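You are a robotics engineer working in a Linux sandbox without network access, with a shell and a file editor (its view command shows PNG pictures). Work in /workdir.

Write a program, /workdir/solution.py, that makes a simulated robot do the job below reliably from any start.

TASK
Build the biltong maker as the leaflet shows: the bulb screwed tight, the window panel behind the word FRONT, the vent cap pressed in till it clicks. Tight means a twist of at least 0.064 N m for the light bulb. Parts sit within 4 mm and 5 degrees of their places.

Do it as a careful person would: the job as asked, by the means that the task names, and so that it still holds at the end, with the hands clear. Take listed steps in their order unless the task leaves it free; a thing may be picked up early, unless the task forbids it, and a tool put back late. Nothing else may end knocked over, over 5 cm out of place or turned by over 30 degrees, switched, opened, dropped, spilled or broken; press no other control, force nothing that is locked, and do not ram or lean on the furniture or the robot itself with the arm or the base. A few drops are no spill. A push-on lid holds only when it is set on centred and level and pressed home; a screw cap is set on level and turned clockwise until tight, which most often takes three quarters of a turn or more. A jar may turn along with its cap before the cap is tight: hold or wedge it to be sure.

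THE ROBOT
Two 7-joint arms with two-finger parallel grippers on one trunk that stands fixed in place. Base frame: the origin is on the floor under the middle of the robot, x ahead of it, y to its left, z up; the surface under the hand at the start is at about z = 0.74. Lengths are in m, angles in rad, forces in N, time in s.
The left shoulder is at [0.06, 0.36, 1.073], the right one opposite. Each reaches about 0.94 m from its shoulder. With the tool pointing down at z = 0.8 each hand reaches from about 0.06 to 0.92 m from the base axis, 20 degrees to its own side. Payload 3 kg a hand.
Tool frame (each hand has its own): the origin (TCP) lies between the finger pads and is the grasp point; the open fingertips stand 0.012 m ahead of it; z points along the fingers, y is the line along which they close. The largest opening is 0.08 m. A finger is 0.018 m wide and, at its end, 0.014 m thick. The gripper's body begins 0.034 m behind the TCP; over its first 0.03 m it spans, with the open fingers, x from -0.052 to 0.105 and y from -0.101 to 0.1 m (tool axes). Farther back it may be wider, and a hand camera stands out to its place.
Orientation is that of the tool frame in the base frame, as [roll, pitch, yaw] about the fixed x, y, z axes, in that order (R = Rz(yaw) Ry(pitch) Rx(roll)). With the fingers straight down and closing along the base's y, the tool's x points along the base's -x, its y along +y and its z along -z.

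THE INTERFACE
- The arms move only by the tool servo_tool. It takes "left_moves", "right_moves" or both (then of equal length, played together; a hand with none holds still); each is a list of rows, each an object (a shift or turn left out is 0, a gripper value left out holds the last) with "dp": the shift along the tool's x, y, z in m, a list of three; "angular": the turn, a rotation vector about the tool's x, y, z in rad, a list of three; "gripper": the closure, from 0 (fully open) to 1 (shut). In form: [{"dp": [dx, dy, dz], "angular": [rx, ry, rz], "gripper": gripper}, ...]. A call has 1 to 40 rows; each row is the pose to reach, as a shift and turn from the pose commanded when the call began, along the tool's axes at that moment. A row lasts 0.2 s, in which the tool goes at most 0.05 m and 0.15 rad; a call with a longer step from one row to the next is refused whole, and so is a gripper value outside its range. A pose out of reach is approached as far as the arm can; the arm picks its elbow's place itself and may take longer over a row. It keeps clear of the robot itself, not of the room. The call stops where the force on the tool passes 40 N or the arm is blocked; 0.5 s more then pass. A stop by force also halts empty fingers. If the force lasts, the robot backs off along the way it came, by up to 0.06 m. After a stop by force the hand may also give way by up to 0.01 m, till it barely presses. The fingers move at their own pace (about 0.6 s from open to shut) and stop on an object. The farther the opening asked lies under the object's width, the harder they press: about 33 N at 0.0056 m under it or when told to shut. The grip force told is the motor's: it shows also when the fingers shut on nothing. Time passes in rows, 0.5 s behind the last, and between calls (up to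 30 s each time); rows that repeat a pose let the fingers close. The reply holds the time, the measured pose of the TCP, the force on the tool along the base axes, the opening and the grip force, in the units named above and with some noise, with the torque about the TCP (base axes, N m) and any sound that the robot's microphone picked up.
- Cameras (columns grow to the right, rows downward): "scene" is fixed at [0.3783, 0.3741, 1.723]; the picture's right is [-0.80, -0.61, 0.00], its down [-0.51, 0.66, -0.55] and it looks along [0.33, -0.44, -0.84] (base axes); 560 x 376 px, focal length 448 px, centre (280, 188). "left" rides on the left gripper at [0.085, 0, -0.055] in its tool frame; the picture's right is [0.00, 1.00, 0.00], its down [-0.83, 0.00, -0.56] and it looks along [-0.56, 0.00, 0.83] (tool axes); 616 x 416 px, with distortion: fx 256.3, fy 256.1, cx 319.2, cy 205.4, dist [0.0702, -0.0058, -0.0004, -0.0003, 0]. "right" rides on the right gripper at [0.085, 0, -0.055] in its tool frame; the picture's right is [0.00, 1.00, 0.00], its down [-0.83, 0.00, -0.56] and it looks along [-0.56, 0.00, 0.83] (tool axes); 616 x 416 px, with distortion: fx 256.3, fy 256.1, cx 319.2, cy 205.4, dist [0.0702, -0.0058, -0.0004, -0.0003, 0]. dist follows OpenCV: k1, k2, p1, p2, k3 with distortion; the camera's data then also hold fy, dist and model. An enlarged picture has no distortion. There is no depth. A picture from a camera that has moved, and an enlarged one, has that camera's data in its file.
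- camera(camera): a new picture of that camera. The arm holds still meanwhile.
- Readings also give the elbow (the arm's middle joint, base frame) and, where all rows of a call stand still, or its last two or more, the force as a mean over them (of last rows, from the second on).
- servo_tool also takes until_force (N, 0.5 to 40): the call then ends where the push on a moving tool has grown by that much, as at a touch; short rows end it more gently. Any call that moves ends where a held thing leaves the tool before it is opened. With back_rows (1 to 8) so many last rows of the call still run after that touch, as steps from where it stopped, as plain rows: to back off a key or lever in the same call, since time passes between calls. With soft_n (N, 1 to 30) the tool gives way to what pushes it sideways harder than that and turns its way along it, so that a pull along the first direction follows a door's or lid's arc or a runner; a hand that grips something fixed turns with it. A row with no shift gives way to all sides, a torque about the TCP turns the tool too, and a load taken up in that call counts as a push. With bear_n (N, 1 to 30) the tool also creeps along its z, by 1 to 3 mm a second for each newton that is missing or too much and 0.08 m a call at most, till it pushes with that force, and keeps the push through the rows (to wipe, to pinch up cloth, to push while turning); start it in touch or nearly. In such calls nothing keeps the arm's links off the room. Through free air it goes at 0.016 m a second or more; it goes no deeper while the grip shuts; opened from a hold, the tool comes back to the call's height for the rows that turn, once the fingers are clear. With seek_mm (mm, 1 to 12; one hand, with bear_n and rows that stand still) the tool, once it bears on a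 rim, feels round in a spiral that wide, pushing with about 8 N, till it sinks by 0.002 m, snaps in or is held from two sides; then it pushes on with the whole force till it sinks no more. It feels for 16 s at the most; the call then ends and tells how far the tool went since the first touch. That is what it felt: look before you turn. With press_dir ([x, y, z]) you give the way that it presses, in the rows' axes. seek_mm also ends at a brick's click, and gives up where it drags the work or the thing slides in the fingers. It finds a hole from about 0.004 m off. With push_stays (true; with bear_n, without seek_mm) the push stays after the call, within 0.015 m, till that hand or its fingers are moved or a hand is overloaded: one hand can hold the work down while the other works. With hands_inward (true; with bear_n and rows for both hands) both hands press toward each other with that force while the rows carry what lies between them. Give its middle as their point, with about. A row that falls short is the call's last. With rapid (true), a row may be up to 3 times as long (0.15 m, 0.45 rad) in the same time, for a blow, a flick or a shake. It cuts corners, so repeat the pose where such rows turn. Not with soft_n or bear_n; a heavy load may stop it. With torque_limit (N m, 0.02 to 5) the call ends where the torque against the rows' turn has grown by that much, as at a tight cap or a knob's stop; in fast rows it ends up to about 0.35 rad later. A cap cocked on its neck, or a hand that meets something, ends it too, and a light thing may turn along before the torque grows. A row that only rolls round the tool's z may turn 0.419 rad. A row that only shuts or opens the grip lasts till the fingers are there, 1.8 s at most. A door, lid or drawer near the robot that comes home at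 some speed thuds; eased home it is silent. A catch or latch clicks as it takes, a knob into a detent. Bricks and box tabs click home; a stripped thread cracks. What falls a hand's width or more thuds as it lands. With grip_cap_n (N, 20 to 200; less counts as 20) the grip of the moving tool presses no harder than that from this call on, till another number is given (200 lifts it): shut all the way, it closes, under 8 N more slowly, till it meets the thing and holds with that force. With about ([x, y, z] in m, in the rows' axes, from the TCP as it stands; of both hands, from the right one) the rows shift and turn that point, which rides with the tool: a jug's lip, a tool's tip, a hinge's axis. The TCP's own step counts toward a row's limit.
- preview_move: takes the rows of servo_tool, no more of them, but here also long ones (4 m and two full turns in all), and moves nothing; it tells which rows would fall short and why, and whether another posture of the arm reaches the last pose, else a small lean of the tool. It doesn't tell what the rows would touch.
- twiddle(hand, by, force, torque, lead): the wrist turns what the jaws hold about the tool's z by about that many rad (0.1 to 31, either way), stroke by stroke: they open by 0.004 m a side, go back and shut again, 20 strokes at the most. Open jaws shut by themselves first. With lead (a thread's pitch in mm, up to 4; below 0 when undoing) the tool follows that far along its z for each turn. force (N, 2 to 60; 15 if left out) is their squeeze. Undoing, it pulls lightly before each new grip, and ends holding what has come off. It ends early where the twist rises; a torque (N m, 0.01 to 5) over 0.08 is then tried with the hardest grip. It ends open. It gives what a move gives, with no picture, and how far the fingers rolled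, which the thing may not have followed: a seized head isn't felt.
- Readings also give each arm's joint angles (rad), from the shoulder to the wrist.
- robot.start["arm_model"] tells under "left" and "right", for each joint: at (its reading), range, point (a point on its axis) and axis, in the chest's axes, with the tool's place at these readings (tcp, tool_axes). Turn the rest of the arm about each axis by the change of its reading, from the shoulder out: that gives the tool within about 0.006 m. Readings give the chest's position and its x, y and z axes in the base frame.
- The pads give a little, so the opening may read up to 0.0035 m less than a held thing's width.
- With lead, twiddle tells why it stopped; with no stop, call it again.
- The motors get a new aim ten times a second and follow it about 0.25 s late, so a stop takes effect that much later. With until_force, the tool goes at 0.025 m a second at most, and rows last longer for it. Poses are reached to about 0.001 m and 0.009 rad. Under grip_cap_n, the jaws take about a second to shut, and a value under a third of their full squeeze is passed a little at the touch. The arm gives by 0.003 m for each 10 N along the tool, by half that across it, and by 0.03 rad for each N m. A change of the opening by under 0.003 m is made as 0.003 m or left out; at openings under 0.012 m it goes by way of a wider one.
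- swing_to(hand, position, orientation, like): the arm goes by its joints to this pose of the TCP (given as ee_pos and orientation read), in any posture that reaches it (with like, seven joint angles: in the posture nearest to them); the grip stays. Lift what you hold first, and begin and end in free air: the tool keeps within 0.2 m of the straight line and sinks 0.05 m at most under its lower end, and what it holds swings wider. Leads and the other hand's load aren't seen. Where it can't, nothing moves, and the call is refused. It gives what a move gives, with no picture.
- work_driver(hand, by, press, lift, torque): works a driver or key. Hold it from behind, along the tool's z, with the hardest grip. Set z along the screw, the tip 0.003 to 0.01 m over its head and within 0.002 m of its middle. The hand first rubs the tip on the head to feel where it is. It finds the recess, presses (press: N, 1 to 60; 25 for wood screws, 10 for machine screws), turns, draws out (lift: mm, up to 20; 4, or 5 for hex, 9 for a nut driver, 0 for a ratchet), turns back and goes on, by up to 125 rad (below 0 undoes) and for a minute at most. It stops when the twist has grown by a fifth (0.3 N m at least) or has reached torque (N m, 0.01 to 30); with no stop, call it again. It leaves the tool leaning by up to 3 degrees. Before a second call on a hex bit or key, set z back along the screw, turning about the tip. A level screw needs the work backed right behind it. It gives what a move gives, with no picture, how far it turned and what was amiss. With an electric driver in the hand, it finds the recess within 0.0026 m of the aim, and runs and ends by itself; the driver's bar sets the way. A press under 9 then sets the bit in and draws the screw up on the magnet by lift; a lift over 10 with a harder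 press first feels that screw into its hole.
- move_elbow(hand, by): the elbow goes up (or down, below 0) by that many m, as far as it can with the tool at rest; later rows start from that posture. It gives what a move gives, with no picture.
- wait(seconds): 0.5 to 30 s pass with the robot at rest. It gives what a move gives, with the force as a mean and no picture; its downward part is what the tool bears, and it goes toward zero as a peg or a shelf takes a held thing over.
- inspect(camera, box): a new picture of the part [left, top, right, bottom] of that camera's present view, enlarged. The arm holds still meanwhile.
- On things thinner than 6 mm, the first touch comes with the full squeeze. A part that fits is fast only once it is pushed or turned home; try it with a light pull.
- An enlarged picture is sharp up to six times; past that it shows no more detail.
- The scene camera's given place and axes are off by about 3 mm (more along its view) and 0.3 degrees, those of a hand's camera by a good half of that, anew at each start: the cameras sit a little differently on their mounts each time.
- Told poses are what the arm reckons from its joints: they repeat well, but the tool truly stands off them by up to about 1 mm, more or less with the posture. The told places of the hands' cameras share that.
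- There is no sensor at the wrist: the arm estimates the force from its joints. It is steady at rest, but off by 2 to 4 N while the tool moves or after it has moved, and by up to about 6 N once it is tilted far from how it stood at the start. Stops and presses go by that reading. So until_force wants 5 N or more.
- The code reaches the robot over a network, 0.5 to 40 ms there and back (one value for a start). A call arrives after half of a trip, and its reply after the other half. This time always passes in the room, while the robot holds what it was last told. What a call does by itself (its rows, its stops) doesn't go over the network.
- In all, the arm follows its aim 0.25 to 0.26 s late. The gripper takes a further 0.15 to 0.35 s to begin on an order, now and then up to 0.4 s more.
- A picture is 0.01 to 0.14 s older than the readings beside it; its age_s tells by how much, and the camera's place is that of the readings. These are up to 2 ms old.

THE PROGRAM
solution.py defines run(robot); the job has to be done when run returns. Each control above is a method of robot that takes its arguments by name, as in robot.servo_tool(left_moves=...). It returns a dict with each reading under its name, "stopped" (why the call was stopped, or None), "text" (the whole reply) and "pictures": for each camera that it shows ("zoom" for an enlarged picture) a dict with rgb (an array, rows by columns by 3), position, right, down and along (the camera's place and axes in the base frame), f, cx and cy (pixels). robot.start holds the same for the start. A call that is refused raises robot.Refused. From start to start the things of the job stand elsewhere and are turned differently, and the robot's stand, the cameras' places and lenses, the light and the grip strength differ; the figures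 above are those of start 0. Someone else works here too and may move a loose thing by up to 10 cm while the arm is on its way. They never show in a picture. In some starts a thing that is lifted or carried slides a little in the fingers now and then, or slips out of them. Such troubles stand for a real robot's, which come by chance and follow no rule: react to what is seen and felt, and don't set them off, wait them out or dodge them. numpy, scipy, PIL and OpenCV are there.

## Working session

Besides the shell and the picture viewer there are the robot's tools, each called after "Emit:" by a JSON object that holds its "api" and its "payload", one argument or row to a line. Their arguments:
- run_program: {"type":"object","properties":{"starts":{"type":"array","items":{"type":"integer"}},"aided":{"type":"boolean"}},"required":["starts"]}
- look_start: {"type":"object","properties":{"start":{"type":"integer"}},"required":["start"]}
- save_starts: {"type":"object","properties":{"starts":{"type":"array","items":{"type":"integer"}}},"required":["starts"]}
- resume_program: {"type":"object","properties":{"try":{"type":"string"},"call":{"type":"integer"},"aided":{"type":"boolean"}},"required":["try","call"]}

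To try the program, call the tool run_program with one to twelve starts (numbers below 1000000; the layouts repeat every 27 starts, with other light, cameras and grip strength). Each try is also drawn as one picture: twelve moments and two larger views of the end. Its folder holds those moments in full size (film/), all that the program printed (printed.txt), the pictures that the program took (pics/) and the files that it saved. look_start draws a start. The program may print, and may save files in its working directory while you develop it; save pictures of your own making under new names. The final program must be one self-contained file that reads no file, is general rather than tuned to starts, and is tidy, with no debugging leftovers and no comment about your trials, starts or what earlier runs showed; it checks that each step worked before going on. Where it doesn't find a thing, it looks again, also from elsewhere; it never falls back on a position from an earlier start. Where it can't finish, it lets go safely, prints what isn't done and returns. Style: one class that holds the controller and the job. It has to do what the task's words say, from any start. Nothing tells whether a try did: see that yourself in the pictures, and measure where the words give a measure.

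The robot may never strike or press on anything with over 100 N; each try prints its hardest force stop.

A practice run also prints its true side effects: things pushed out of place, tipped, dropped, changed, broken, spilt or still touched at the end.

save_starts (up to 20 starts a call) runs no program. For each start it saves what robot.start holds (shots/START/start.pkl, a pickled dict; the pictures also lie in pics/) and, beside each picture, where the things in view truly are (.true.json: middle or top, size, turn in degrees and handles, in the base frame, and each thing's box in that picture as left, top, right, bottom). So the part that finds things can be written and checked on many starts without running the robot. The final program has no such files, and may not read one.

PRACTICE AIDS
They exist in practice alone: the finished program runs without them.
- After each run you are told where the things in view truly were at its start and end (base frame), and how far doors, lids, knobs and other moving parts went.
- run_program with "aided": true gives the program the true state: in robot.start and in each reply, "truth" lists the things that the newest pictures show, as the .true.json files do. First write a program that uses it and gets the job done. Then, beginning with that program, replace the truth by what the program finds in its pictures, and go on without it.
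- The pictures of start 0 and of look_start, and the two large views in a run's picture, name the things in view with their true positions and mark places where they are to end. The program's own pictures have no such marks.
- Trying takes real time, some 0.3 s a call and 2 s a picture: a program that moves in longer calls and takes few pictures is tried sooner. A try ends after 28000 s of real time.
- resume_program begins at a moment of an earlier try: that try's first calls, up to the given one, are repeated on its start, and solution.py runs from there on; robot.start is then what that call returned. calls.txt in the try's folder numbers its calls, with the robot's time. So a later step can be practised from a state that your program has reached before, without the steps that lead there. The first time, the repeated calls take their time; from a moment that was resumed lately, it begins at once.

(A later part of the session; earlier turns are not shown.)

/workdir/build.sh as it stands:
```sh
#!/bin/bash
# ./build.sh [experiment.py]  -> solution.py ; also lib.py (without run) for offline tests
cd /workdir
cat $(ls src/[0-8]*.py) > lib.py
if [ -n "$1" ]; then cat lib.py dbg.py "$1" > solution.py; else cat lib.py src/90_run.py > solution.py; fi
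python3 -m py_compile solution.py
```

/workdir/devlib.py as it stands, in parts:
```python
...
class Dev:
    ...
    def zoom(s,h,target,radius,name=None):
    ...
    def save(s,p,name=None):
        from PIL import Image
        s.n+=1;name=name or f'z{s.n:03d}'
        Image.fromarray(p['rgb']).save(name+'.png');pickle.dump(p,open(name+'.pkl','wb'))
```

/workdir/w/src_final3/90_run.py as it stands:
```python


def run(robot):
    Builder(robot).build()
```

```bash
cd /workdir && awk '/==== r2/,/==== lid/' runs/053_start156/log.txt | grep -v "File\|~~\|^    [a-z]\|gauze\|window\|back\| base" | cut -c1-200 | head -30; grep "lid" runs/053_start156/truth.txt; grep -l "lid slipped" runs/*/printed.txt | tr '\n' ' '; grep -h "GRIP lid" runs/04*/log.txt runs/05*/log.txt | awk '{print $7}' | sort -n | tr '\n' ' '; grep -h -B2 -A1 "LOST" runs/04[0-3]*/log.txt runs/049*/log.txt | grep -i -B1 -A2 "GRIP lid\|lid slipped" | cut -c1-200 | head -40
```

```text
==== r2
PLAN lid cost 0.20 right [0, 0, 33, 0, 0, 12] spin 0 cpu 0.2
  [353] t=879 go right [ 0.76 -0.36  0.84  7.01  0.   12.  ] elbow y -0.31 sw -12 cpu 0.3
  [355] fit50 lid [ 0.7759 -0.3576  0.7399] ypr [7.2 0.  0. ] q 0.75 moved [ 1.1 -0.9 -0. ]mm [ 0.   -0.    0.19]deg
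  [359] fit51 lid [ 0.7762 -0.3576  0.7399] ypr [7.2 0.  0. ] q 0.71 moved [ 0.3 -0.1 -0. ]mm [-0.    0.   -0.01]deg
  [360] GRIP lid w 0.0539 f 23.7
   [361] servo_tool LOST stopped in row 8 (right hand): the held thing left the tool; the commanded pose is now the measured one 0 []
TROUBLE [361] the lid slipped out of the fingers
                 (0.001, 0.001, 0))
                 ^^^^^^^^^^^^^^^^^^

  [362] t=894 go left [ 0.6   0.27  1.23  0.    0.   -8.  ] elbow y 0.34 sw 1 cpu 0.1
  [364] t=897 go right [ 0.6  -0.4   1.23  0.    0.   -8.  ] elbow y -0.37 sw -0 cpu 0.1
  [366] t=900 go right [ 0.62 -0.1   1.23  0.    0.   -8.  ] elbow y -0.30 sw 3 cpu 0.0
  [368] t=904 go right [ 0.77 -0.36  1.04  0.    0.   -4.  ] elbow y -0.36 sw 0 cpu 0.1
  [370] t=908 go right [ 0.52 -0.45  1.2   0.    0.   -0.  ] elbow y -0.36 sw 1 cpu 0.1
  [371] t=913 go left [  0.55  -0.3    0.86 -15.     0.    41.  ] elbow y 0.09 sw 15 cpu 0.1
  [372] SEARCH 2 lid
  [372] follow_up True lid [ 0.7749 -0.3583  0.7393] ypr [ 7.33 -0.07 -0.01] q 0.71 moved [ -0.5  -0.  -35.9]mm [-0.1  -0.38  0.29]deg
PLAN lid cost 0.20 right [0, 0, 33, 0, 0, 12] spin 0 cpu 0.2
  [373] t=923 go left [ 0.52  0.33  1.22  0.    0.   -0.  ] elbow y 0.42 sw -10 cpu 0.1
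  [374] t=927 go right [ 0.76 -0.36  0.84  7.33 -0.01 12.07] elbow y -0.36 sw 1 cpu 0.1
  [375] fit52 lid [ 0.7758 -0.3578  0.7394] ypr [ 7.36 -0.07 -0.01] q 0.75 moved [0.9 0.4 0. ]mm [0.   0.   0.03]deg
  [379] fit53 lid [ 0.7759 -0.3579  0.7394] ypr [ 7.34 -0.07 -0.01] q 0.70 moved [ 0.  -0.1  0. ]mm [ 0.    0.   -0.02]deg
  [380] GRIP lid w 0.0539 f 23.5
  [383] t=946 go right [ 0.74 -0.02  1.06 -0.23  0.01 12.  ] elbow y -0.25 sw 2 cpu 0.5
  [387] t=954 go left [  0.64   0.15   1.1  -60.     0.    53.  ] elbow y 0.33 sw 0 cpu 0.1
  [389] t=956 go left [  0.48   0.09   1.1  -55.     0.    53.  ] elbow y 0.39 sw -1 cpu 0.0
  [391] fit54 lid [ 0.7429 -0.0217  1.0282] ypr [-0.3  -0.2  -0.32] q 0.61 moved [ 0.4 -0.7  0.8]mm [-0.   -0.11  0.09]deg
  [391] SIGHT lid ok q 0.61 slid [-0.4 -0.7 -0.7]mm [-0.02 -0.11 -0.09]deg
[4] vented lid [0.776, -0.357, 0.758] yaw 97.0 tilt 0
[388] vented lid [0.743, -0.021, 1.046] yaw 90.0 tilt 0
[400] vented lid [0.743, -0.02, 0.995] yaw 90.0 tilt 0
runs/037_start89/printed.txt runs/041_start103/printed.txt runs/042_start116/printed.txt runs/052_start152/printed.txt runs/053_start156/printed.txt 20.8 21.2 21.2 21.7 22.0 22.2 22.4 22.9 23.5 23.7 24.0 24.9 25.1 25.8 26.2 26.3 26.6 26.7 26.7 26.8 27.0 27.2 28.6 29.0 29.1 29.7 31.6 32.3 32.5 34.3 35.9 36.7 37.1 37.1 38.1 38.1 38.2 38.3 39.3 41.9 43.2   [324] fit49 lid [ 0.7422 -0.2435  0.7401] ypr [-88.69  -0.     0.  ] q 0.50 moved [ 0.6 -0.3 -0. ]mm [ 0.   -0.   -0.09]deg
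  [325] GRIP lid w 0.0536 f 26.7
   [327] servo_tool LOST stopped in row 4 (right hand): the held thing left the tool; the commanded pose is now the measured one 0 []
TROUBLE [327] the lid slipped out of the fingers
--
  [345] fit51 lid [ 0.7426 -0.2437  0.7397] ypr [-88.81  -0.22   0.11] q 0.52 moved [0.3 0.2 0.1]mm [-0.    0.    0.15]deg
  [346] GRIP lid w 0.0536 f 27.2
   [348] servo_tool LOST stopped in row 14 (right hand): the held thing left the tool; the commanded pose is now the measured one 1 ['heard: thud']
TROUBLE [348] the lid slipped out of the fingers
--
  [112] fit16 pan [ 0.6653 -0.4289  0.7399] ypr [-3.12  0.    0.  ] q 0.54 moved [-0.2 -0.   0. ]mm [ 0.   -0.   -0.08]deg
--
  [305] fit48 lid [ 0.7528 -0.3066  0.74  ] ypr [-8.25 -0.    0.01] q 0.72 moved [ 0.3 -0.1 -0. ]mm [0.   0.   0.05]deg
  [306] GRIP lid w 0.0539 f 26.2
   [308] servo_tool LOST stopped in row 15 (right hand): the held thing left the tool; the commanded pose is now the measured one 1 ['heard: thud']
TROUBLE [308] the lid slipped out of the fingers
--
  [353] fit53 cap [ 0.5984 -0.1613  0.74  ] ypr [-0. -0.  0.] q 0.52 moved [ 0.5 -0.1 -0. ]mm [ 0. -0. -0.]deg
```

```bash
cd /workdir && ./build.sh && awk 'length>100' solution.py; python3 w/lint.py; cp solution.py w/solution_final4.py; rm -rf w/src_final4; cp -r src w/src_final4; grep -c "open(\|truth\|pickle" solution.py; diff w/solution_final2.py solution.py | grep '^>' | cut -c3- | head -150
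```

```text
field never read pixel
field never read weight
field never read strength
field never read offsets
0
ROD_PUSHES = np.array([(0.02, 0, 0), (0.03, 0, 0), (0.04, 0, 0), (0, 0.04, 0), (0, 0.065, 0)])
ATTEMPTS = 6
def joints_round(model, angles, way):
    """Postures, a small step apart, that swing the elbow round one way till it is far over.
    The tool stays where it is.
    def lean(posture):
        return np.abs([posture[2], swivel_of(model, posture) / 60])

    goal, postures, step = linkage(model, angles)[0], [angles], way * np.eye(7)[2]
    (low, high), farthest = np.transpose(model["range"]), np.maximum(lean(angles) + 0.1, 1)
    while len(postures) < 100 and (lean(angles) < farthest).all():
        step = 0.05 * idle * np.sign(idle @ step)
        if (np.where(step > 0, high - angles, angles - low) < 3 * np.abs(step)).any():
def elbow_swings(model, angles):
    """Swings of the elbow, as postures: none at all, then up to the top, then to either side.

    With the third joint at zero, the elbow is on top.
    """
    yield [angles]
    rounds = [joints_round(model, angles, way) for way in (1, -1)]
    swings = [postures[:last + 1] for postures in rounds for last in range(len(postures))]
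    for third in (0, 0.3, -0.3, 0.6, -0.6, 0.9, -0.9):
        yield min(swings, key=lambda swing: abs(swing[-1][2] - third) + 0.003 * len(swing))


def lengthwise(item):
    """Poses in which a long part would show most of its edges where it shows them now."""
    steps = (-4, -3, -2, -1, 1, 2, 3, 4) if item.kind in ("pan", "rod") else ()
    return [item.pose @ shift(y=0.025 * step) for step in steps]


        for swing in elbow_swings(model, self.joints(hand)):
    def unwind(self, hand):
        """Brings an arm whose shoulder has wound far round back to its first posture."""
        if abs(self.joints(hand)[2]) > 1.2:
            self.travel(hand, tool(PARK[hand]))
            self.swing(hand, np.array([self.joints(hand), self.models[hand]["at"]]))

        for hand in HANDS:
            self.unwind(hand)
        if not self.follow_up(self.base, views):
            if not self.follow_up(self.base, self.look_round(self.base, [(30, 45), (-30, 45)])):
                raise RuntimeError("the base is nowhere to be seen")
        for item in self.others(self.base, part):
            if item.seat is None:
    def fits_elsewhere(self, views, item, poses, sigma):
        """Takes a part to be near one of these poses if it clearly fits better there."""
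        rivals = [thing(item.kind, pose) for pose in poses]
        for rival in rivals:
            rival.pivot = inverse(rival.pose) @ item.pose @ item.pivot
            fit(views, [(rival, sigma)], self.others(item), self.mounts)
        lead = 0.2 / len(views)
        best = max([item, *rivals], key=lambda option: option.quality + lead * (option is item))
        item.pose = best.pose
        return best is not item

        item = self.held[hand]
        if self.fits_elsewhere(views, item, slides(item) + lengthwise(item), SLID):
            item.pivot = inverse(item.pose) @ self.pose(hand)
        views = [self.look(hand, skin_of(item))]
        return (self.refit(views, (item, sigma))
                and not self.fits_elsewhere(views, item, lengthwise(item), ROUGHLY))
            elif item.kind == "rod" and not self.lay_aside(item, entry + path, self.base.pose):
                self.push_out(item)
            if self.fits_elsewhere(views, item, lengthwise(item), DROPPED):
                self.refit(views, (item, SET_DOWN), *anchors)
        to_move = self.hand_with(rod) or self.plan(rod, way, things).cost > AWKWARD
        if to_move and not self.lay_aside(rod, way, goal):
            raise RuntimeError("there is no place to lay a rod aside")
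        feasible = min(costs, default=FORBIDDEN) < FORBIDDEN
        return places[likely[np.argmin(costs)]] if feasible else None
        """Lays a rod on a free spot, and tells whether there was one that it could be taken to."""
        if place is None:
            return False
        return True

    def push_out(self, rod):
        """Pushes a rod out from beside the box with the fingertips, sideways or end first."""
        leans = product(range(-90, 91, 30), (0, 15, 22, 30), (0, 20, -20))
        tips = np.array([tool((0, 0, 0), *lean) @ shift(z=-FINGERTIP) for lean in leans])
        fixed, options = self.others(rod, *self.all_of("rest")), []
        for side, push in product((1, -1), ROD_PUSHES):
            way = unit(side * np.array(push))
            touch = -way * (ROD_RADIUS, ROD_HALF, 0) - way * 0.011
            spots = apply(rod.pose, [touch - way * 0.008, touch + side * np.array(push)])
            spots[:, 2] = np.maximum(spots[:, 2] - 0.005, TABLE + 0.005)
            behind, ahead = (shift(*spot) @ tips for spot in spots)
            course = np.array([shift(z=RETREAT) @ behind, behind, ahead])
            pushed = thing("rod", rod.pose @ shift(*side * np.array(push)))
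            taking = self.taking_cost(pushed, self.others(rod)) + 20 * np.linalg.norm(push)
            for hand in HANDS:
                costs = (taking + self.strain(hand, course[:2], 0.0, self.things)
                         + self.strain(hand, course[2:], 0.0, fixed))
                options.append((costs.min(), hand, course[:, costs.argmin()], pushed.pose))
        cost, hand, (above, behind, ahead), pose = min(options, key=lambda option: option[0])
        if cost >= FORBIDDEN:
            raise RuntimeError("the fingers can't get at the rod")
        self.set_width(hand, 0.0)
        self.travel(hand, above, behind, ahead)
        if self.move(hand, behind, step=0.005, until_force=8):
            self.move(hand, ahead, step=0.003, until_force=8)
            rod.pose = pose
        self.move(hand, behind, above, step=0.008)
```

Emit:
{"api": "run_program", "payload": {
  "starts": [164,165,166,167,168,169,170,171,172,173,174,175]
}}

```text
start 164: the program ran to its end; ended at 1030 s after 413 calls; force stops 0; side effects: none; picture: runs/058_start164/film.png
truly, at the start (base frame, m): back panel middle [0.723, 0.276, 0.866], turned -16.0 degrees; window panel middle [0.695, 0.176, 0.866], turned -16.0 degrees; gauze panel middle [0.711, 0.231, 0.865], turned -16.0 degrees; gauze panel middle [0.682, 0.131, 0.865], turned -16.0 degrees; drip pan middle [0.533, -0.436, 0.749], turned -95.0 degrees; hanging rod middle [0.506, -0.107, 0.76], turned -86.0 degrees; hanging rod middle [0.541, -0.104, 0.76], turned -86.0 degrees; hanging rod middle [0.576, -0.102, 0.76], turned -86.0 degrees; vented lid middle [0.718, -0.45, 0.758], turned -100.0 degrees; light bulb middle [0.492, 0.042, 0.78], turned -106.0 degrees; vent cap middle [0.552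, -0.275, 0.752], turned -112.0 degrees; bulb stand middle [0.492, 0.042, 0.752], turned -106.0 degrees; panel holder middle [0.701, 0.198, 0.758], turned -106.0 degrees; rod rest middle [0.54, -0.104, 0.75], turned -86.0 degrees; grooved base middle [0.695, -0.12, 0.804], turned -90.0 degrees
truly, at the end (base frame, m): back panel middle [0.763, -0.12, 0.869], turned -90.0 degrees; window panel middle [0.627, -0.12, 0.869], turned -90.0 degrees; gauze panel middle [0.696, -0.018, 0.87], turned 180.0 degrees; gauze panel middle [0.694, -0.222, 0.869], turned 0.0 degrees; drip pan middle [0.695, -0.118, 0.867], turned 90.0 degrees; hanging rod middle [0.695, -0.118, 0.971], turned -90.0 degrees; hanging rod middle [0.661, -0.118, 0.971], turned -91.0 degrees; hanging rod middle [0.73, -0.122, 0.971], turned -91.0 degrees; vented lid middle [0.695, -0.119, 0.995], turned -90.0 degrees; light bulb middle [0.695, -0.12, 0.815], turned -105.0 degrees; vent cap middle [0.695, -0.119, 1.015], turned -112.0 degrees
The biltong maker is built.

start 165: the program ran to its end; ended at 938 s after 387 calls; force stops 0; side effects: none; picture: runs/058_start165/film.png
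truly, at the start (base frame, m): back panel middle [0.645, 0.294, 0.866], turned 19.0 degrees; window panel middle [0.678, 0.196, 0.866], turned 19.0 degrees; gauze panel middle [0.66, 0.25, 0.865], turned 19.0 degrees; gauze panel middle [0.693, 0.152, 0.865], turned 19.0 degrees; drip pan middle [0.541, -0.419, 0.749], turned -99.0 degrees; hanging rod middle [0.482, -0.114, 0.76], turned -89.0 degrees; hanging rod middle [0.517, -0.114, 0.76], turned -89.0 degrees; hanging rod middle [0.552, -0.114, 0.76], turned -89.0 degrees; vented lid middle [0.767, -0.49, 0.758], turned -97.0 degrees; light bulb middle [0.48, 0.084, 0.78], turned -93.0 degrees; vent cap middle [0.503, -0.267, 0.752], turned -95.0 degrees; panel holder middle [0.671, 0.217, 0.758], turned -71.0 degrees; bulb stand middle [0.48, 0.084, 0.752], turned -93.0 degrees; grooved base middle [0.695, -0.12, 0.804], turned -90.0 degrees; rod rest middle [0.517, -0.114, 0.75], turned -89.0 degrees
truly, at the end (base frame, m): back panel middle [0.762, -0.12, 0.869], turned -90.0 degrees; window panel middle [0.626, -0.119, 0.869], turned -90.0 degrees; gauze panel middle [0.694, -0.018, 0.869], turned 180.0 degrees; gauze panel middle [0.695, -0.222, 0.869], turned 0.0 degrees; drip pan middle [0.695, -0.12, 0.867], turned 90.0 degrees; hanging rod middle [0.66, -0.118, 0.971], turned -90.0 degrees; hanging rod middle [0.694, -0.119, 0.971], turned -90.0 degrees; hanging rod middle [0.729, -0.12, 0.971], turned -90.0 degrees; vented lid middle [0.694, -0.119, 0.995], turned -90.0 degrees; light bulb middle [0.694, -0.12, 0.815], turned -91.0 degrees; vent cap middle [0.694, -0.119, 1.015], turned -95.0 degrees
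The biltong maker is built.

start 166: the program ran to its end; ended at 1052 s after 439 calls; force stops 0; side effects: none; picture: runs/058_start166/film.png
truly, at the start (base frame, m): back panel middle [0.615, 0.343, 0.866], turned 15.0 degrees; window panel middle [0.643, 0.243, 0.866], turned 15.0 degrees; gauze panel middle [0.628, 0.299, 0.865], turned 15.0 degrees; gauze panel middle [0.655, 0.199, 0.865], turned 15.0 degrees; drip pan middle [0.518, -0.372, 0.749], turned -84.0 degrees; hanging rod middle [0.48, -0.074, 0.76], turned -94.0 degrees; hanging rod middle [0.514, -0.076, 0.76], turned -94.0 degrees; hanging rod middle [0.59, -0.013, 0.746], turned -89.0 degrees; vented lid middle [0.722, -0.36, 0.758], turned 77.0 degrees; light bulb middle [0.525, 0.092, 0.78], turned -85.0 degrees; vent cap middle [0.493, -0.223, 0.752], turned -84.0 degrees; bulb stand middle [0.525, 0.092, 0.752], turned -85.0 degrees; panel holder middle [0.637, 0.265, 0.758], turned -75.0 degrees; rod rest middle [0.514, -0.076, 0.75], turned -94.0 degrees; grooved base middle [0.695, -0.07, 0.804], turned -90.0 degrees
truly, at the end (base frame, m): back panel middle [0.784, -0.068, 0.869], turned 89.0 degrees; window panel middle [0.649, -0.066, 0.869], turned -90.0 degrees; gauze panel middle [0.717, 0.034, 0.869], turned 180.0 degrees; gauze panel middle [0.715, -0.17, 0.869], turned 0.0 degrees; drip pan middle [0.717, -0.067, 0.867], turned 90.0 degrees; hanging rod middle [0.68, -0.067, 0.971], turned -91.0 degrees; hanging rod middle [0.716, -0.069, 0.971], turned -90.0 degrees; hanging rod middle [0.75, -0.067, 0.971], turned -90.0 degrees; vented lid middle [0.717, -0.067, 0.995], turned 89.0 degrees; light bulb middle [0.716, -0.068, 0.815],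 turned -85.0 degrees; vent cap middle [0.717, -0.067, 1.015], turned -85.0 degrees
Trouble: the holder is not where it was seen.
Trouble: the holder is not where it was seen.
The biltong maker is built.

start 167: the program ran to its end; ended at 973 s after 392 calls; force stops 0; side effects: none; picture: runs/058_start167/film.png
truly, at the start (base frame, m): back panel middle [0.677, 0.261, 0.866], turned 2.0 degrees; window panel middle [0.68, 0.157, 0.866], turned 2.0 degrees; gauze panel middle [0.678, 0.215, 0.865], turned 2.0 degrees; gauze panel middle [0.681, 0.111, 0.865], turned 2.0 degrees; drip pan middle [0.52, -0.43, 0.749], turned -85.0 degrees; hanging rod middle [0.498, -0.105, 0.76], turned -90.0 degrees; hanging rod middle [0.466, -0.15, 0.746], turned -92.0 degrees; hanging rod middle [0.568, -0.104, 0.76], turned -90.0 degrees; vented lid middle [0.712, -0.406, 0.758], turned -92.0 degrees; light bulb middle [0.493, 0.048, 0.78], turned -98.0 degrees; vent cap middle [0.555, -0.274, 0.752], turned -101.0 degrees; bulb stand middle [0.493, 0.048, 0.752], turned -98.0 degrees; panel holder middle [0.679, 0.18, 0.758], turned -88.0 degrees; rod rest middle [0.532, -0.104, 0.75], turned -90.0 degrees; grooved base middle [0.695, -0.12, 0.804], turned -90.0 degrees
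truly, at the end (base frame, m): back panel middle [0.761, -0.121, 0.869], turned -91.0 degrees; window panel middle [0.626, -0.119, 0.869], turned -91.0 degrees; gauze panel middle [0.695, -0.018, 0.87], turned 179.0 degrees; gauze panel middle [0.693, -0.222, 0.869], turned -1.0 degrees; drip pan middle [0.693, -0.119, 0.867], turned 90.0 degrees; hanging rod middle [0.694, -0.118, 0.971], turned -91.0 degrees; hanging rod middle [0.659, -0.12, 0.971], turned -91.0 degrees; hanging rod middle [0.729, -0.12, 0.971], turned -91.0 degrees; vented lid middle [0.694, -0.12, 0.995], turned -91.0 degrees; light bulb middle [0.693, -0.12, 0.815], turned -97.0 degrees; vent cap middle [0.694, -0.12, 1.015], turned -100.0 degrees
The biltong maker is built.

start 168: the program ran to its end; ended at 1002 s after 420 calls; force stops 0; side effects: none; picture: runs/058_start168/film.png
truly, at the start (base frame, m): back panel middle [0.796, 0.435, 0.866], turned 16.0 degrees; window panel middle [0.824, 0.335, 0.866], turned 16.0 degrees; gauze panel middle [0.808, 0.39, 0.865], turned 16.0 degrees; gauze panel middle [0.837, 0.29, 0.865], turned 16.0 degrees; drip pan middle [0.694, -0.316, 0.749], turned -106.0 degrees; hanging rod middle [0.597, 0.044, 0.76], turned -91.0 degrees; hanging rod middle [0.632, 0.044, 0.76], turned -91.0 degrees; hanging rod middle [0.667, 0.043, 0.76], turned -91.0 degrees; vented lid middle [0.893, -0.295, 0.758], turned 82.0 degrees; light bulb middle [0.612, 0.26, 0.78], turned -71.0 degrees; vent cap middle [0.649, -0.125, 0.752], turned -94.0 degrees
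truly, at the end (base frame, m): back panel middle [0.839, 0.058, 0.869], turned -90.0 degrees; window panel middle [0.703, 0.057, 0.869], turned -90.0 degrees; gauze panel middle [0.77, 0.16, 0.869], turned -180.0 degrees; gauze panel middle [0.772, -0.044, 0.869], turned 0.0 degrees; drip pan middle [0.771, 0.058, 0.867], turned -90.0 degrees; hanging rod middle [0.771, 0.059, 0.971], turned -90.0 degrees; hanging rod middle [0.737, 0.059, 0.971], turned -89.0 degrees; hanging rod middle [0.806, 0.059, 0.971], turned -89.0 degrees; vented lid middle [0.771, 0.058, 0.995], turned 91.0 degrees; light bulb middle [0.771, 0.058, 0.815], turned -71.0 degrees; vent cap middle [0.771, 0.058, 1.015], turned -95.0 degrees
Trouble: the fingers didn't get round the lid.
The biltong maker is built.

start 169: the program ran to its end; ended at 1126 s after 469 calls; force stops 0; side effects: none; picture: runs/058_start169/film.png
truly, at the start (base frame, m): back panel middle [0.828, 0.324, 0.866], turned -6.0 degrees; window panel middle [0.818, 0.221, 0.866], turned -6.0 degrees; gauze panel middle [0.823, 0.278, 0.865], turned -6.0 degrees; gauze panel middle [0.813, 0.175, 0.865], turned -6.0 degrees; drip pan middle [0.635, -0.381, 0.749], turned -89.0 degrees; hanging rod middle [0.578, -0.03, 0.746], turned -97.0 degrees; hanging rod middle [0.636, -0.073, 0.76], turned -92.0 degrees; hanging rod middle [0.671, -0.074, 0.76], turned -92.0 degrees; vented lid middle [0.842, -0.482, 0.758], turned 0.0 degrees; light bulb middle [0.623, 0.076, 0.78], turned -83.0 degrees; vent cap middle [0.593, -0.23, 0.752], turned -100.0 degrees; bulb stand middle [0.624, 0.076, 0.752], turned -83.0 degrees; rod rest middle [0.635, -0.073, 0.75], turned -92.0 degrees
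truly, at the end (base frame, m): back panel middle [0.845, -0.104, 0.869], turned -90.0 degrees; window panel middle [0.71, -0.105, 0.869], turned -90.0 degrees; gauze panel middle [0.778, -0.003, 0.869], turned 180.0 degrees; gauze panel middle [0.777, -0.207, 0.87], turned 0.0 degrees; drip pan middle [0.778, -0.103, 0.867], turned -90.0 degrees; hanging rod middle [0.777, -0.103, 0.971], turned -90.0 degrees; hanging rod middle [0.742, -0.106, 0.971], turned -90.0 degrees; hanging rod middle [0.812, -0.105, 0.971], turned -90.0 degrees; vented lid middle [0.777, -0.105, 0.995], turned 90.0 degrees; light bulb middle [0.777, -0.105, 0.815], turned -82.0 degrees; vent cap middle [0.777, -0.105, 1.015], turned -95.0 degrees
Trouble: the fingers didn't get round the gauze.
Trouble: the rod slipped out of the fingers.
The biltong maker is built.

start 170: the program ran to its end; ended at 940 s after 396 calls; force stops 0; side effects: none; picture: runs/058_start170/film.png
truly, at the start (base frame, m): back panel middle [0.744, 0.334, 0.866], turned 18.0 degrees; window panel middle [0.776, 0.235, 0.866], turned 18.0 degrees; gauze panel middle [0.758, 0.29, 0.865], turned 18.0 degrees; gauze panel middle [0.79, 0.191, 0.865], turned 18.0 degrees; drip pan middle [0.57, -0.315, 0.749], turned -94.0 degrees; hanging rod middle [0.509, -0.02, 0.76], turned -91.0 degrees; hanging rod middle [0.464, -0.001, 0.746], turned 87.0 degrees; hanging rod middle [0.579, -0.021, 0.76], turned -91.0 degrees; vented lid middle [0.752, -0.305, 0.758], turned -98.0 degrees; light bulb middle [0.522, 0.159, 0.78], turned -88.0 degrees; vent cap middle [0.49, -0.17, 0.752], turned -87.0 degrees; bulb stand middle [0.522, 0.159, 0.752], turned -88.0 degrees; grooved base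 middle [0.695, -0.02, 0.804], turned -90.0 degrees; rod rest middle [0.544, -0.021, 0.75], turned -91.0 degrees
truly, at the end (base frame, m): back panel middle [0.762, -0.02, 0.869], turned -90.0 degrees; window panel middle [0.627, -0.02, 0.869], turned -90.0 degrees; gauze panel middle [0.695, 0.083, 0.87], turned 180.0 degrees; gauze panel middle [0.694, -0.122, 0.869], turned 0.0 degrees; drip pan middle [0.693, -0.019, 0.867], turned -90.0 degrees; hanging rod middle [0.695, -0.021, 0.971], turned -90.0 degrees; hanging rod middle [0.659, -0.017, 0.971], turned 90.0 degrees; hanging rod middle [0.729, -0.021, 0.971], turned -90.0 degrees; vented lid middle [0.694, -0.019, 0.995], turned -90.0 degrees; light bulb middle [0.694, -0.02, 0.815], turned -87.0 degrees; vent cap middle [0.694, -0.019, 1.015], turned -85.0 degrees
Trouble: the gauze slid in the fingers.
Trouble: the cap is not where it was seen.
The biltong maker is built.

start 171: the program ran to its end; ended at 1003 s after 419 calls; force stops 0; side effects: none; picture: runs/058_start171/film.png
truly, at the start (base frame, m): back panel middle [0.783, 0.327, 0.866], turned 9.0 degrees; window panel middle [0.799, 0.225, 0.866], turned 9.0 degrees; gauze panel middle [0.79, 0.282, 0.865], turned 9.0 degrees; gauze panel middle [0.806, 0.179, 0.865], turned 9.0 degrees; drip pan middle [0.666, -0.399, 0.749], turned 102.0 degrees; hanging rod middle [0.562, -0.064, 0.746], turned -98.0 degrees; hanging rod middle [0.64, -0.052, 0.76], turned -93.0 degrees; hanging rod middle [0.675, -0.053, 0.76], turned -93.0 degrees; vented lid middle [0.853, -0.443, 0.758], turned -91.0 degrees; light bulb middle [0.602, 0.136, 0.78], turned -84.0 degrees; vent cap middle [0.654, -0.2, 0.752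], turned -98.0 degrees; bulb stand middle [0.602, 0.136, 0.752], turned -84.0 degrees; panel holder middle [0.796, 0.247, 0.758], turned -81.0 degrees; rod rest middle [0.639, -0.052, 0.75], turned -93.0 degrees; grooved base middle [0.795, -0.07, 0.804], turned -90.0 degrees
truly, at the end (base frame, m): back panel middle [0.847, -0.105, 0.869], turned -90.0 degrees; window panel middle [0.711, -0.104, 0.869], turned -90.0 degrees; gauze panel middle [0.78, -0.002, 0.87], turned 180.0 degrees; gauze panel middle [0.779, -0.206, 0.869], turned 0.0 degrees; drip pan middle [0.779, -0.103, 0.867], turned 89.0 degrees; hanging rod middle [0.779, -0.105, 0.971], turned -90.0 degrees; hanging rod middle [0.745, -0.103, 0.971], turned -90.0 degrees; hanging rod middle [0.814, -0.105, 0.971], turned -90.0 degrees; vented lid middle [0.779, -0.103, 0.995], turned -90.0 degrees; light bulb middle [0.779, -0.104, 0.815], turned -82.0 degrees; vent cap middle [0.779, -0.103, 1.015], turned -98.0 degrees
The biltong maker is built.

start 172: the program ran to its end; ended at 1075 s after 454 calls; force stops 0; side effects: none; picture: runs/058_start172/film.png
truly, at the start (base frame, m): back panel middle [0.763, 0.291, 0.866], turned -6.0 degrees; window panel middle [0.752, 0.188, 0.866], turned -6.0 degrees; gauze panel middle [0.758, 0.245, 0.865], turned -6.0 degrees; gauze panel middle [0.747, 0.142, 0.865], turned -6.0 degrees; drip pan middle [0.665, -0.429, 0.749], turned -93.0 degrees; hanging rod middle [0.573, -0.264, 0.746], turned 89.0 degrees; hanging rod middle [0.631, -0.12, 0.76], turned -90.0 degrees; hanging rod middle [0.666, -0.12, 0.76], turned -90.0 degrees; vented lid middle [0.85, -0.408, 0.758], turned -87.0 degrees; light bulb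 middle [0.585, 0.036, 0.78], turned -101.0 degrees; vent cap middle [0.663, -0.278, 0.752], turned -86.0 degrees; panel holder middle [0.754, 0.21, 0.758], turned -96.0 degrees; bulb stand middle [0.585, 0.036, 0.752], turned -101.0 degrees; rod rest middle [0.63, -0.12, 0.75], turned -90.0 degrees
truly, at the end (base frame, m): back panel middle [0.836, -0.128, 0.869], turned -90.0 degrees; window panel middle [0.701, -0.128, 0.869], turned -90.0 degrees; gauze panel middle [0.768, -0.025, 0.87], turned -180.0 degrees; gauze panel middle [0.768, -0.229, 0.869], turned 0.0 degrees; drip pan middle [0.769, -0.127, 0.867], turned -90.0 degrees; hanging rod middle [0.768, -0.128, 0.971], turned 90.0 degrees; hanging rod middle [0.733, -0.128, 0.971], turned -90.0 degrees; hanging rod middle [0.803, -0.127, 0.971], turned -90.0 degrees; vented lid middle [0.769, -0.127, 0.995], turned -90.0 degrees; light bulb middle [0.768, -0.128, 0.815], turned -100.0 degrees; vent cap middle [0.769, -0.127, 1.015], turned -91.0 degrees
Trouble: the fingers didn't get round the cap.
The biltong maker is built.

start 173: the program ran to its end; ended at 968 s after 406 calls; force stops 0; side effects: none; picture: runs/058_start173/film.png
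truly, at the start (base frame, m): back panel middle [0.787, 0.444, 0.866], turned 18.0 degrees; window panel middle [0.819, 0.346, 0.866], turned 18.0 degrees; gauze panel middle [0.801, 0.4, 0.865], turned 18.0 degrees; gauze panel middle [0.833, 0.302, 0.865], turned 18.0 degrees; drip pan middle [0.635, -0.286, 0.749], turned 85.0 degrees; hanging rod middle [0.587, 0.03, 0.76], turned -78.0 degrees; hanging rod middle [0.621, 0.037, 0.76], turned -78.0 degrees; hanging rod middle [0.655, 0.044, 0.76], turned -78.0 degrees; vented lid middle [0.868, -0.25, 0.758], turned -99.0 degrees; light bulb middle [0.594, 0.25, 0.78], turned -66.0 degrees; vent cap middle [0.624, -0.13, 0.752], turned -119.0 degrees
truly, at the end (base frame, m): back panel middle [0.84, 0.061, 0.869], turned -90.0 degrees; window panel middle [0.706, 0.059, 0.869], turned -90.0 degrees; gauze panel middle [0.772, 0.162, 0.87], turned -180.0 degrees; gauze panel middle [0.774, -0.042, 0.87], turned 0.0 degrees; drip pan middle [0.772, 0.061, 0.867], turned 91.0 degrees; hanging rod middle [0.772, 0.06, 0.971], turned -89.0 degrees; hanging rod middle [0.807, 0.061, 0.971], turned 91.0 degrees; hanging rod middle [0.738, 0.06, 0.971], turned -89.0 degrees; vented lid middle [0.772, 0.06, 0.995], turned -90.0 degrees; light bulb middle [0.773, 0.06, 0.815], turned -65.0 degrees; vent cap middle [0.772, 0.06, 1.015], turned -119.0 degrees
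The biltong maker is built.

start 174: the program ran to its end; ended at 1021 s after 421 calls; force stops 0; side effects: none; picture: runs/058_start174/film.png
truly, at the start (base frame, m): back panel middle [0.767, 0.386, 0.866], turned 23.0 degrees; window panel middle [0.808, 0.29, 0.866], turned 23.0 degrees; gauze panel middle [0.785, 0.343, 0.865], turned 23.0 degrees; gauze panel middle [0.826, 0.248, 0.865], turned 23.0 degrees; drip pan middle [0.595, -0.326, 0.749], turned -92.0 degrees; hanging rod middle [0.51, -0.065, 0.746], turned 95.0 degrees; hanging rod middle [0.581, -0.02, 0.76], turned -90.0 degrees; hanging rod middle [0.616, -0.02, 0.76], turned -90.0 degrees; vented lid middle [0.767, -0.326, 0.758], turned -98.0 degrees; light bulb middle [0.548, 0.179, 0.78], turned -113.0 degrees; vent cap middle [0.576, -0.168, 0.752], turned -78.0 degrees; bulb stand middle [0.548, 0.179, 0.752], turned -113.0 degrees; rod rest middle [0.58, -0.02, 0.75], turned -90.0 degrees; grooved base middle [0.745, -0.02, 0.804], turned -90.0 degrees
truly, at the end (base frame, m): back panel middle [0.812, -0.021, 0.869], turned -90.0 degrees; window panel middle [0.676, -0.022, 0.869], turned -90.0 degrees; gauze panel middle [0.743, 0.081, 0.869], turned -180.0 degrees; gauze panel middle [0.744, -0.124, 0.869], turned 0.0 degrees; drip pan middle [0.744, -0.02, 0.867], turned -90.0 degrees; hanging rod middle [0.709, -0.02, 0.971], turned 90.0 degrees; hanging rod middle [0.743, -0.021, 0.971], turned -90.0 degrees; hanging rod middle [0.778, -0.019, 0.971], turned -90.0 degrees; vented lid middle [0.744, -0.022, 0.995], turned -90.0 degrees; light bulb middle [0.744, -0.021, 0.815], turned -112.0 degrees; vent cap middle [0.744, -0.022, 1.015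], turned -79.0 degrees
The biltong maker is built.

start 175: the program ran to its end; ended at 919 s after 383 calls; force stops 0; side effects: none; picture: runs/058_start175/film.png
truly, at the start (base frame, m): back panel middle [0.831, 0.287, 0.866], turned -12.0 degrees; window panel middle [0.81, 0.185, 0.866], turned -12.0 degrees; gauze panel middle [0.822, 0.242, 0.865], turned -12.0 degrees; gauze panel middle [0.801, 0.14, 0.865], turned -12.0 degrees; drip pan middle [0.58, -0.377, 0.749], turned -95.0 degrees; hanging rod middle [0.549, -0.052, 0.76], turned -99.0 degrees; hanging rod middle [0.584, -0.057, 0.76], turned -99.0 degrees; hanging rod middle [0.619, -0.062, 0.76], turned -99.0 degrees; vented lid middle [0.801, -0.385, 0.758], turned -117.0 degrees; light bulb middle [0.551, 0.147, 0.78], turned -99.0 degrees; vent cap middle [0.585, -0.223, 0.752], turned -106.0 degrees; panel holder middle [0.815, 0.207, 0.758], turned -102.0 degrees; grooved base middle [0.745, -0.07, 0.804], turned -90.0 degrees; rod rest middle [0.583, -0.057, 0.75], turned -99.0 degrees
truly, at the end (base frame, m): back panel middle [0.812, -0.069, 0.869], turned -90.0 degrees; window panel middle [0.677, -0.069, 0.869], turned -90.0 degrees; gauze panel middle [0.744, 0.033, 0.87], turned 180.0 degrees; gauze panel middle [0.745, -0.171, 0.869], turned 0.0 degrees; drip pan middle [0.744, -0.069, 0.867], turned -90.0 degrees; hanging rod middle [0.709, -0.068, 0.971], turned -90.0 degrees; hanging rod middle [0.744, -0.069, 0.971], turned -90.0 degrees; hanging rod middle [0.78, -0.07, 0.971], turned -90.0 degrees; vented lid middle [0.744, -0.069, 0.995], turned -90.0 degrees; light bulb middle [0.744, -0.07, 0.815], turned -99.0 degrees; vent cap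 middle [0.744, -0.069, 1.015], turned -106.0 degrees
The biltong maker is built.
```

```bash
cd /workdir && cmp solution.py w/solution_final4.py && python3 - <<'E'
import glob
from PIL import Image, ImageDraw
runs=sorted(glob.glob('runs/058_start*'))
o=Image.new('RGB',(4*400,3*330))
for k,r in enumerate(runs):
    im=Image.open(r+'/film.png').convert('RGB').crop((640+22,600,1280-22,1000)).resize((400,330))
    ImageDraw.Draw(im).text((4,4),r[-3:],fill='red'); o.paste(im,((k%4)*400,(k//4)*330))
o.save('w/a.png')
o=Image.new('RGB',(4*400,3*270))
for k,r in enumerate(runs):
    P=sorted(glob.glob(r+'/pics/*zoom.png'))
    im=Image.open(P[-4]).convert('RGB').rotate(180).resize((400,270))
    ImageDraw.Draw(im).text((4,4),r[-3:],fill='red'); o.paste(im,((k%4)*400,(k//4)*270))
o.save('w/b.png')
E
```

```text
(no output)
```

View /workdir/w/a.png

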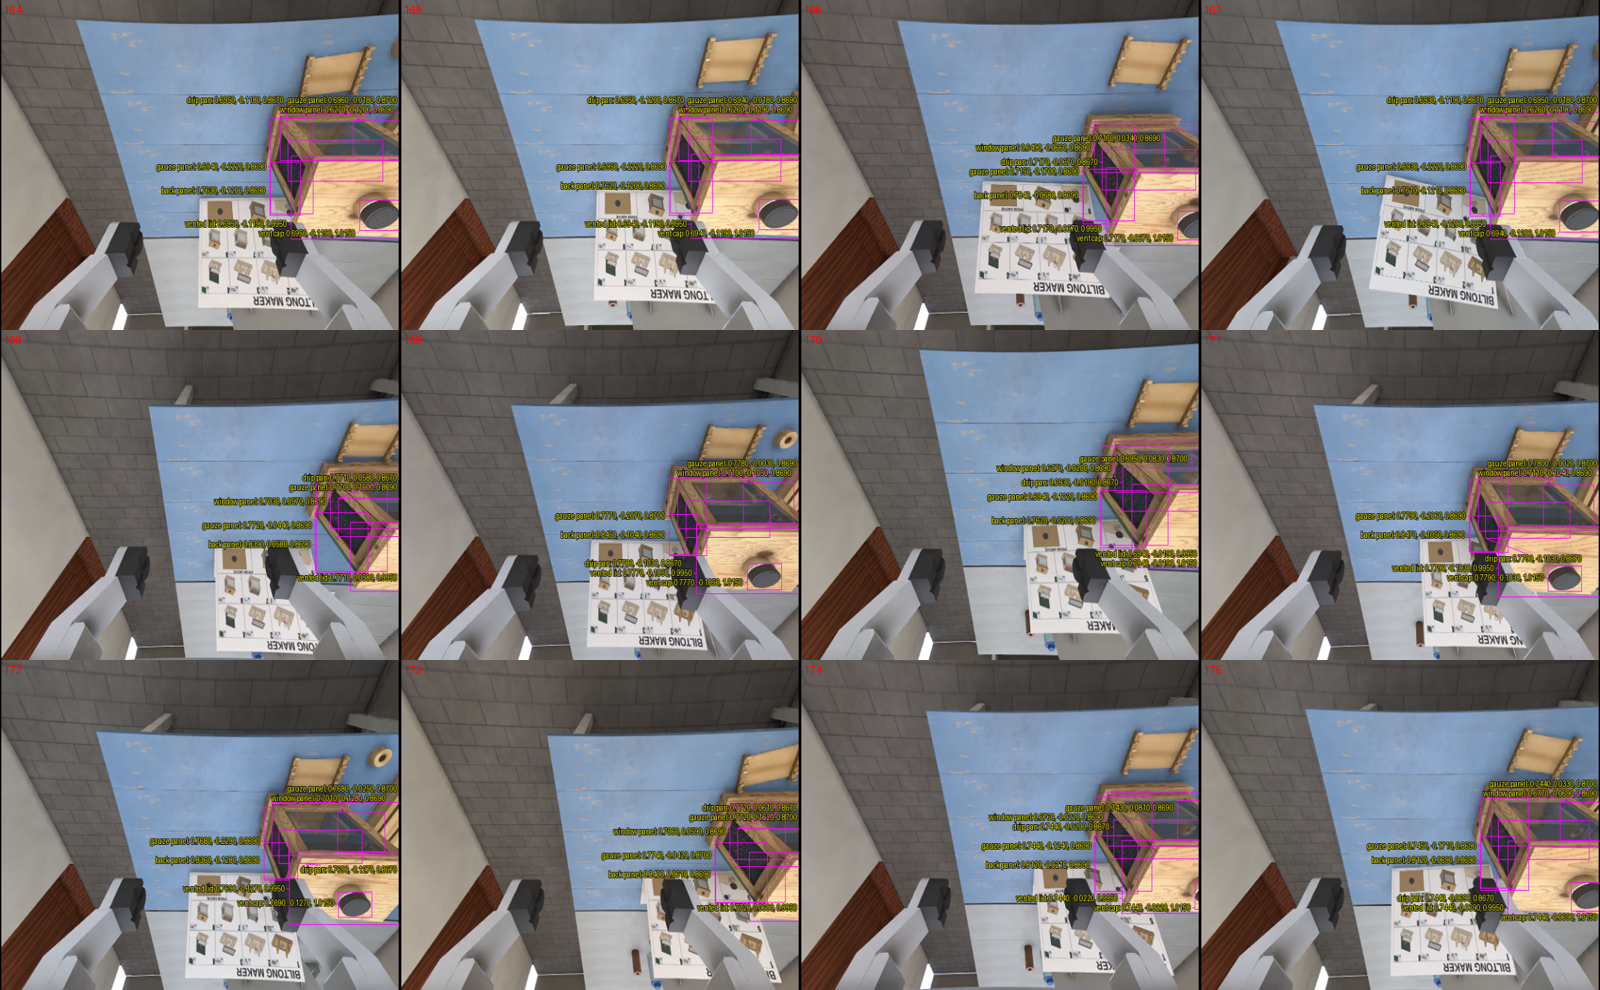

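View /workdir/w/b.png

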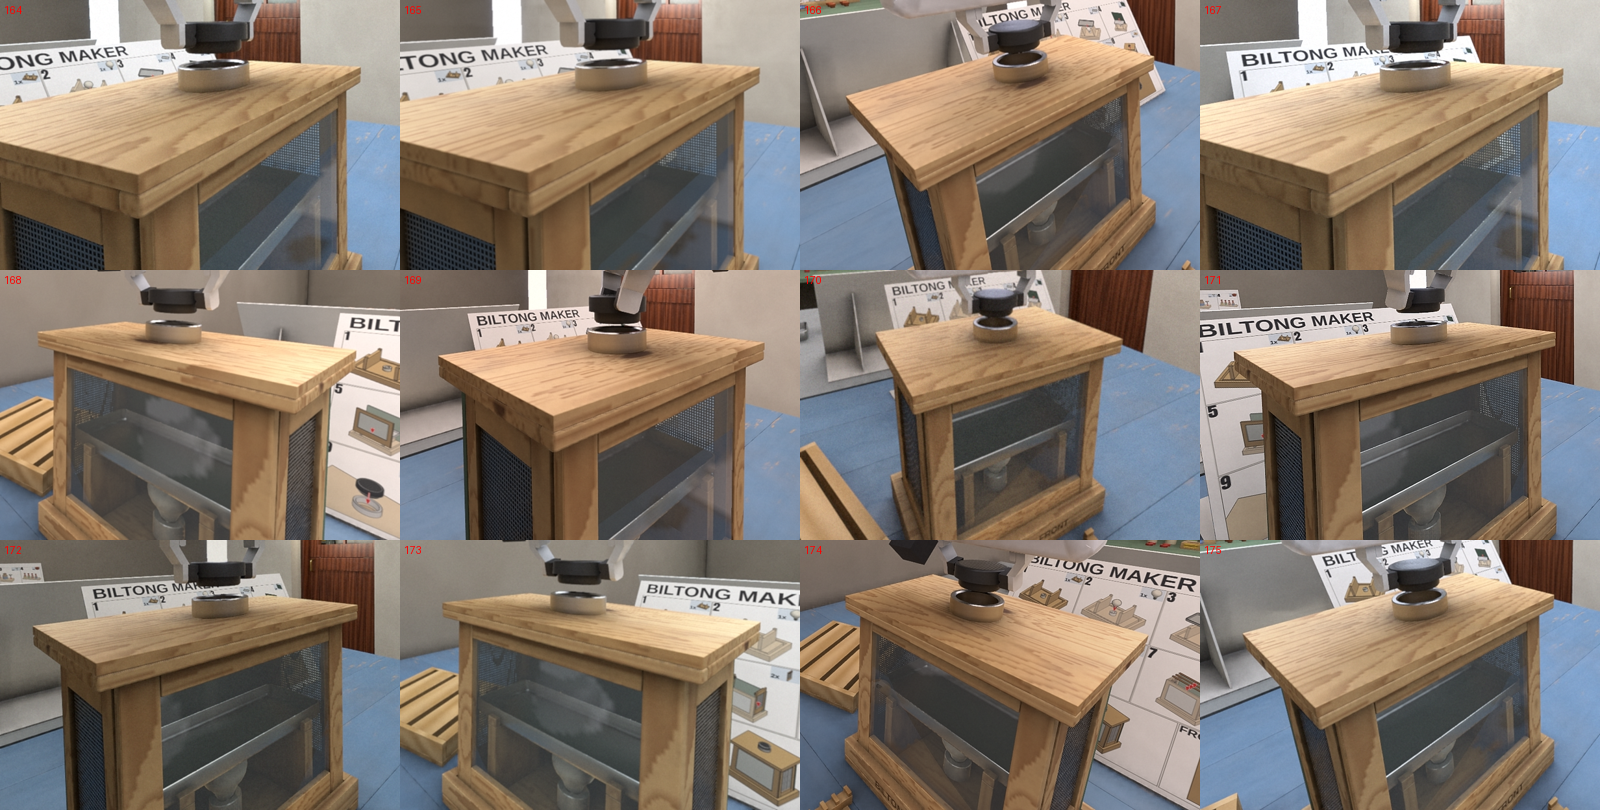

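```bash
cd /workdir && cmp solution.py w/solution_final4.py && echo same && wc -l solution.py && ls runs | tail -15
```

```text
same
2368 solution.py
055_start163
056_start163
057_start163
058_start164
058_start165
058_start166
058_start167
058_start168
058_start169
058_start170
058_start171
058_start172
058_start173
058_start174
058_start175
```

```bash
cd /workdir && for n in $(seq 164 175); do echo "== $n"; cat runs/058_start$n/printed.txt | head -20; done; ls runs/058_start164
```

```text
== 164
The biltong maker is built.
== 165
The biltong maker is built.
== 166
Trouble: the holder is not where it was seen.
Trouble: the holder is not where it was seen.
The biltong maker is built.
== 167
The biltong maker is built.
== 168
Trouble: the fingers didn't get round the lid.
The biltong maker is built.
== 169
Trouble: the fingers didn't get round the gauze.
Trouble: the rod slipped out of the fingers.
The biltong maker is built.
== 170
Trouble: the gauze slid in the fingers.
Trouble: the cap is not where it was seen.
The biltong maker is built.
== 171
The biltong maker is built.
== 172
Trouble: the fingers didn't get round the cap.
The biltong maker is built.
== 173
The biltong maker is built.
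== 174
The biltong maker is built.
== 175
The biltong maker is built.
calls.txt
film
film.png
pics
printed.txt
solution.py
```

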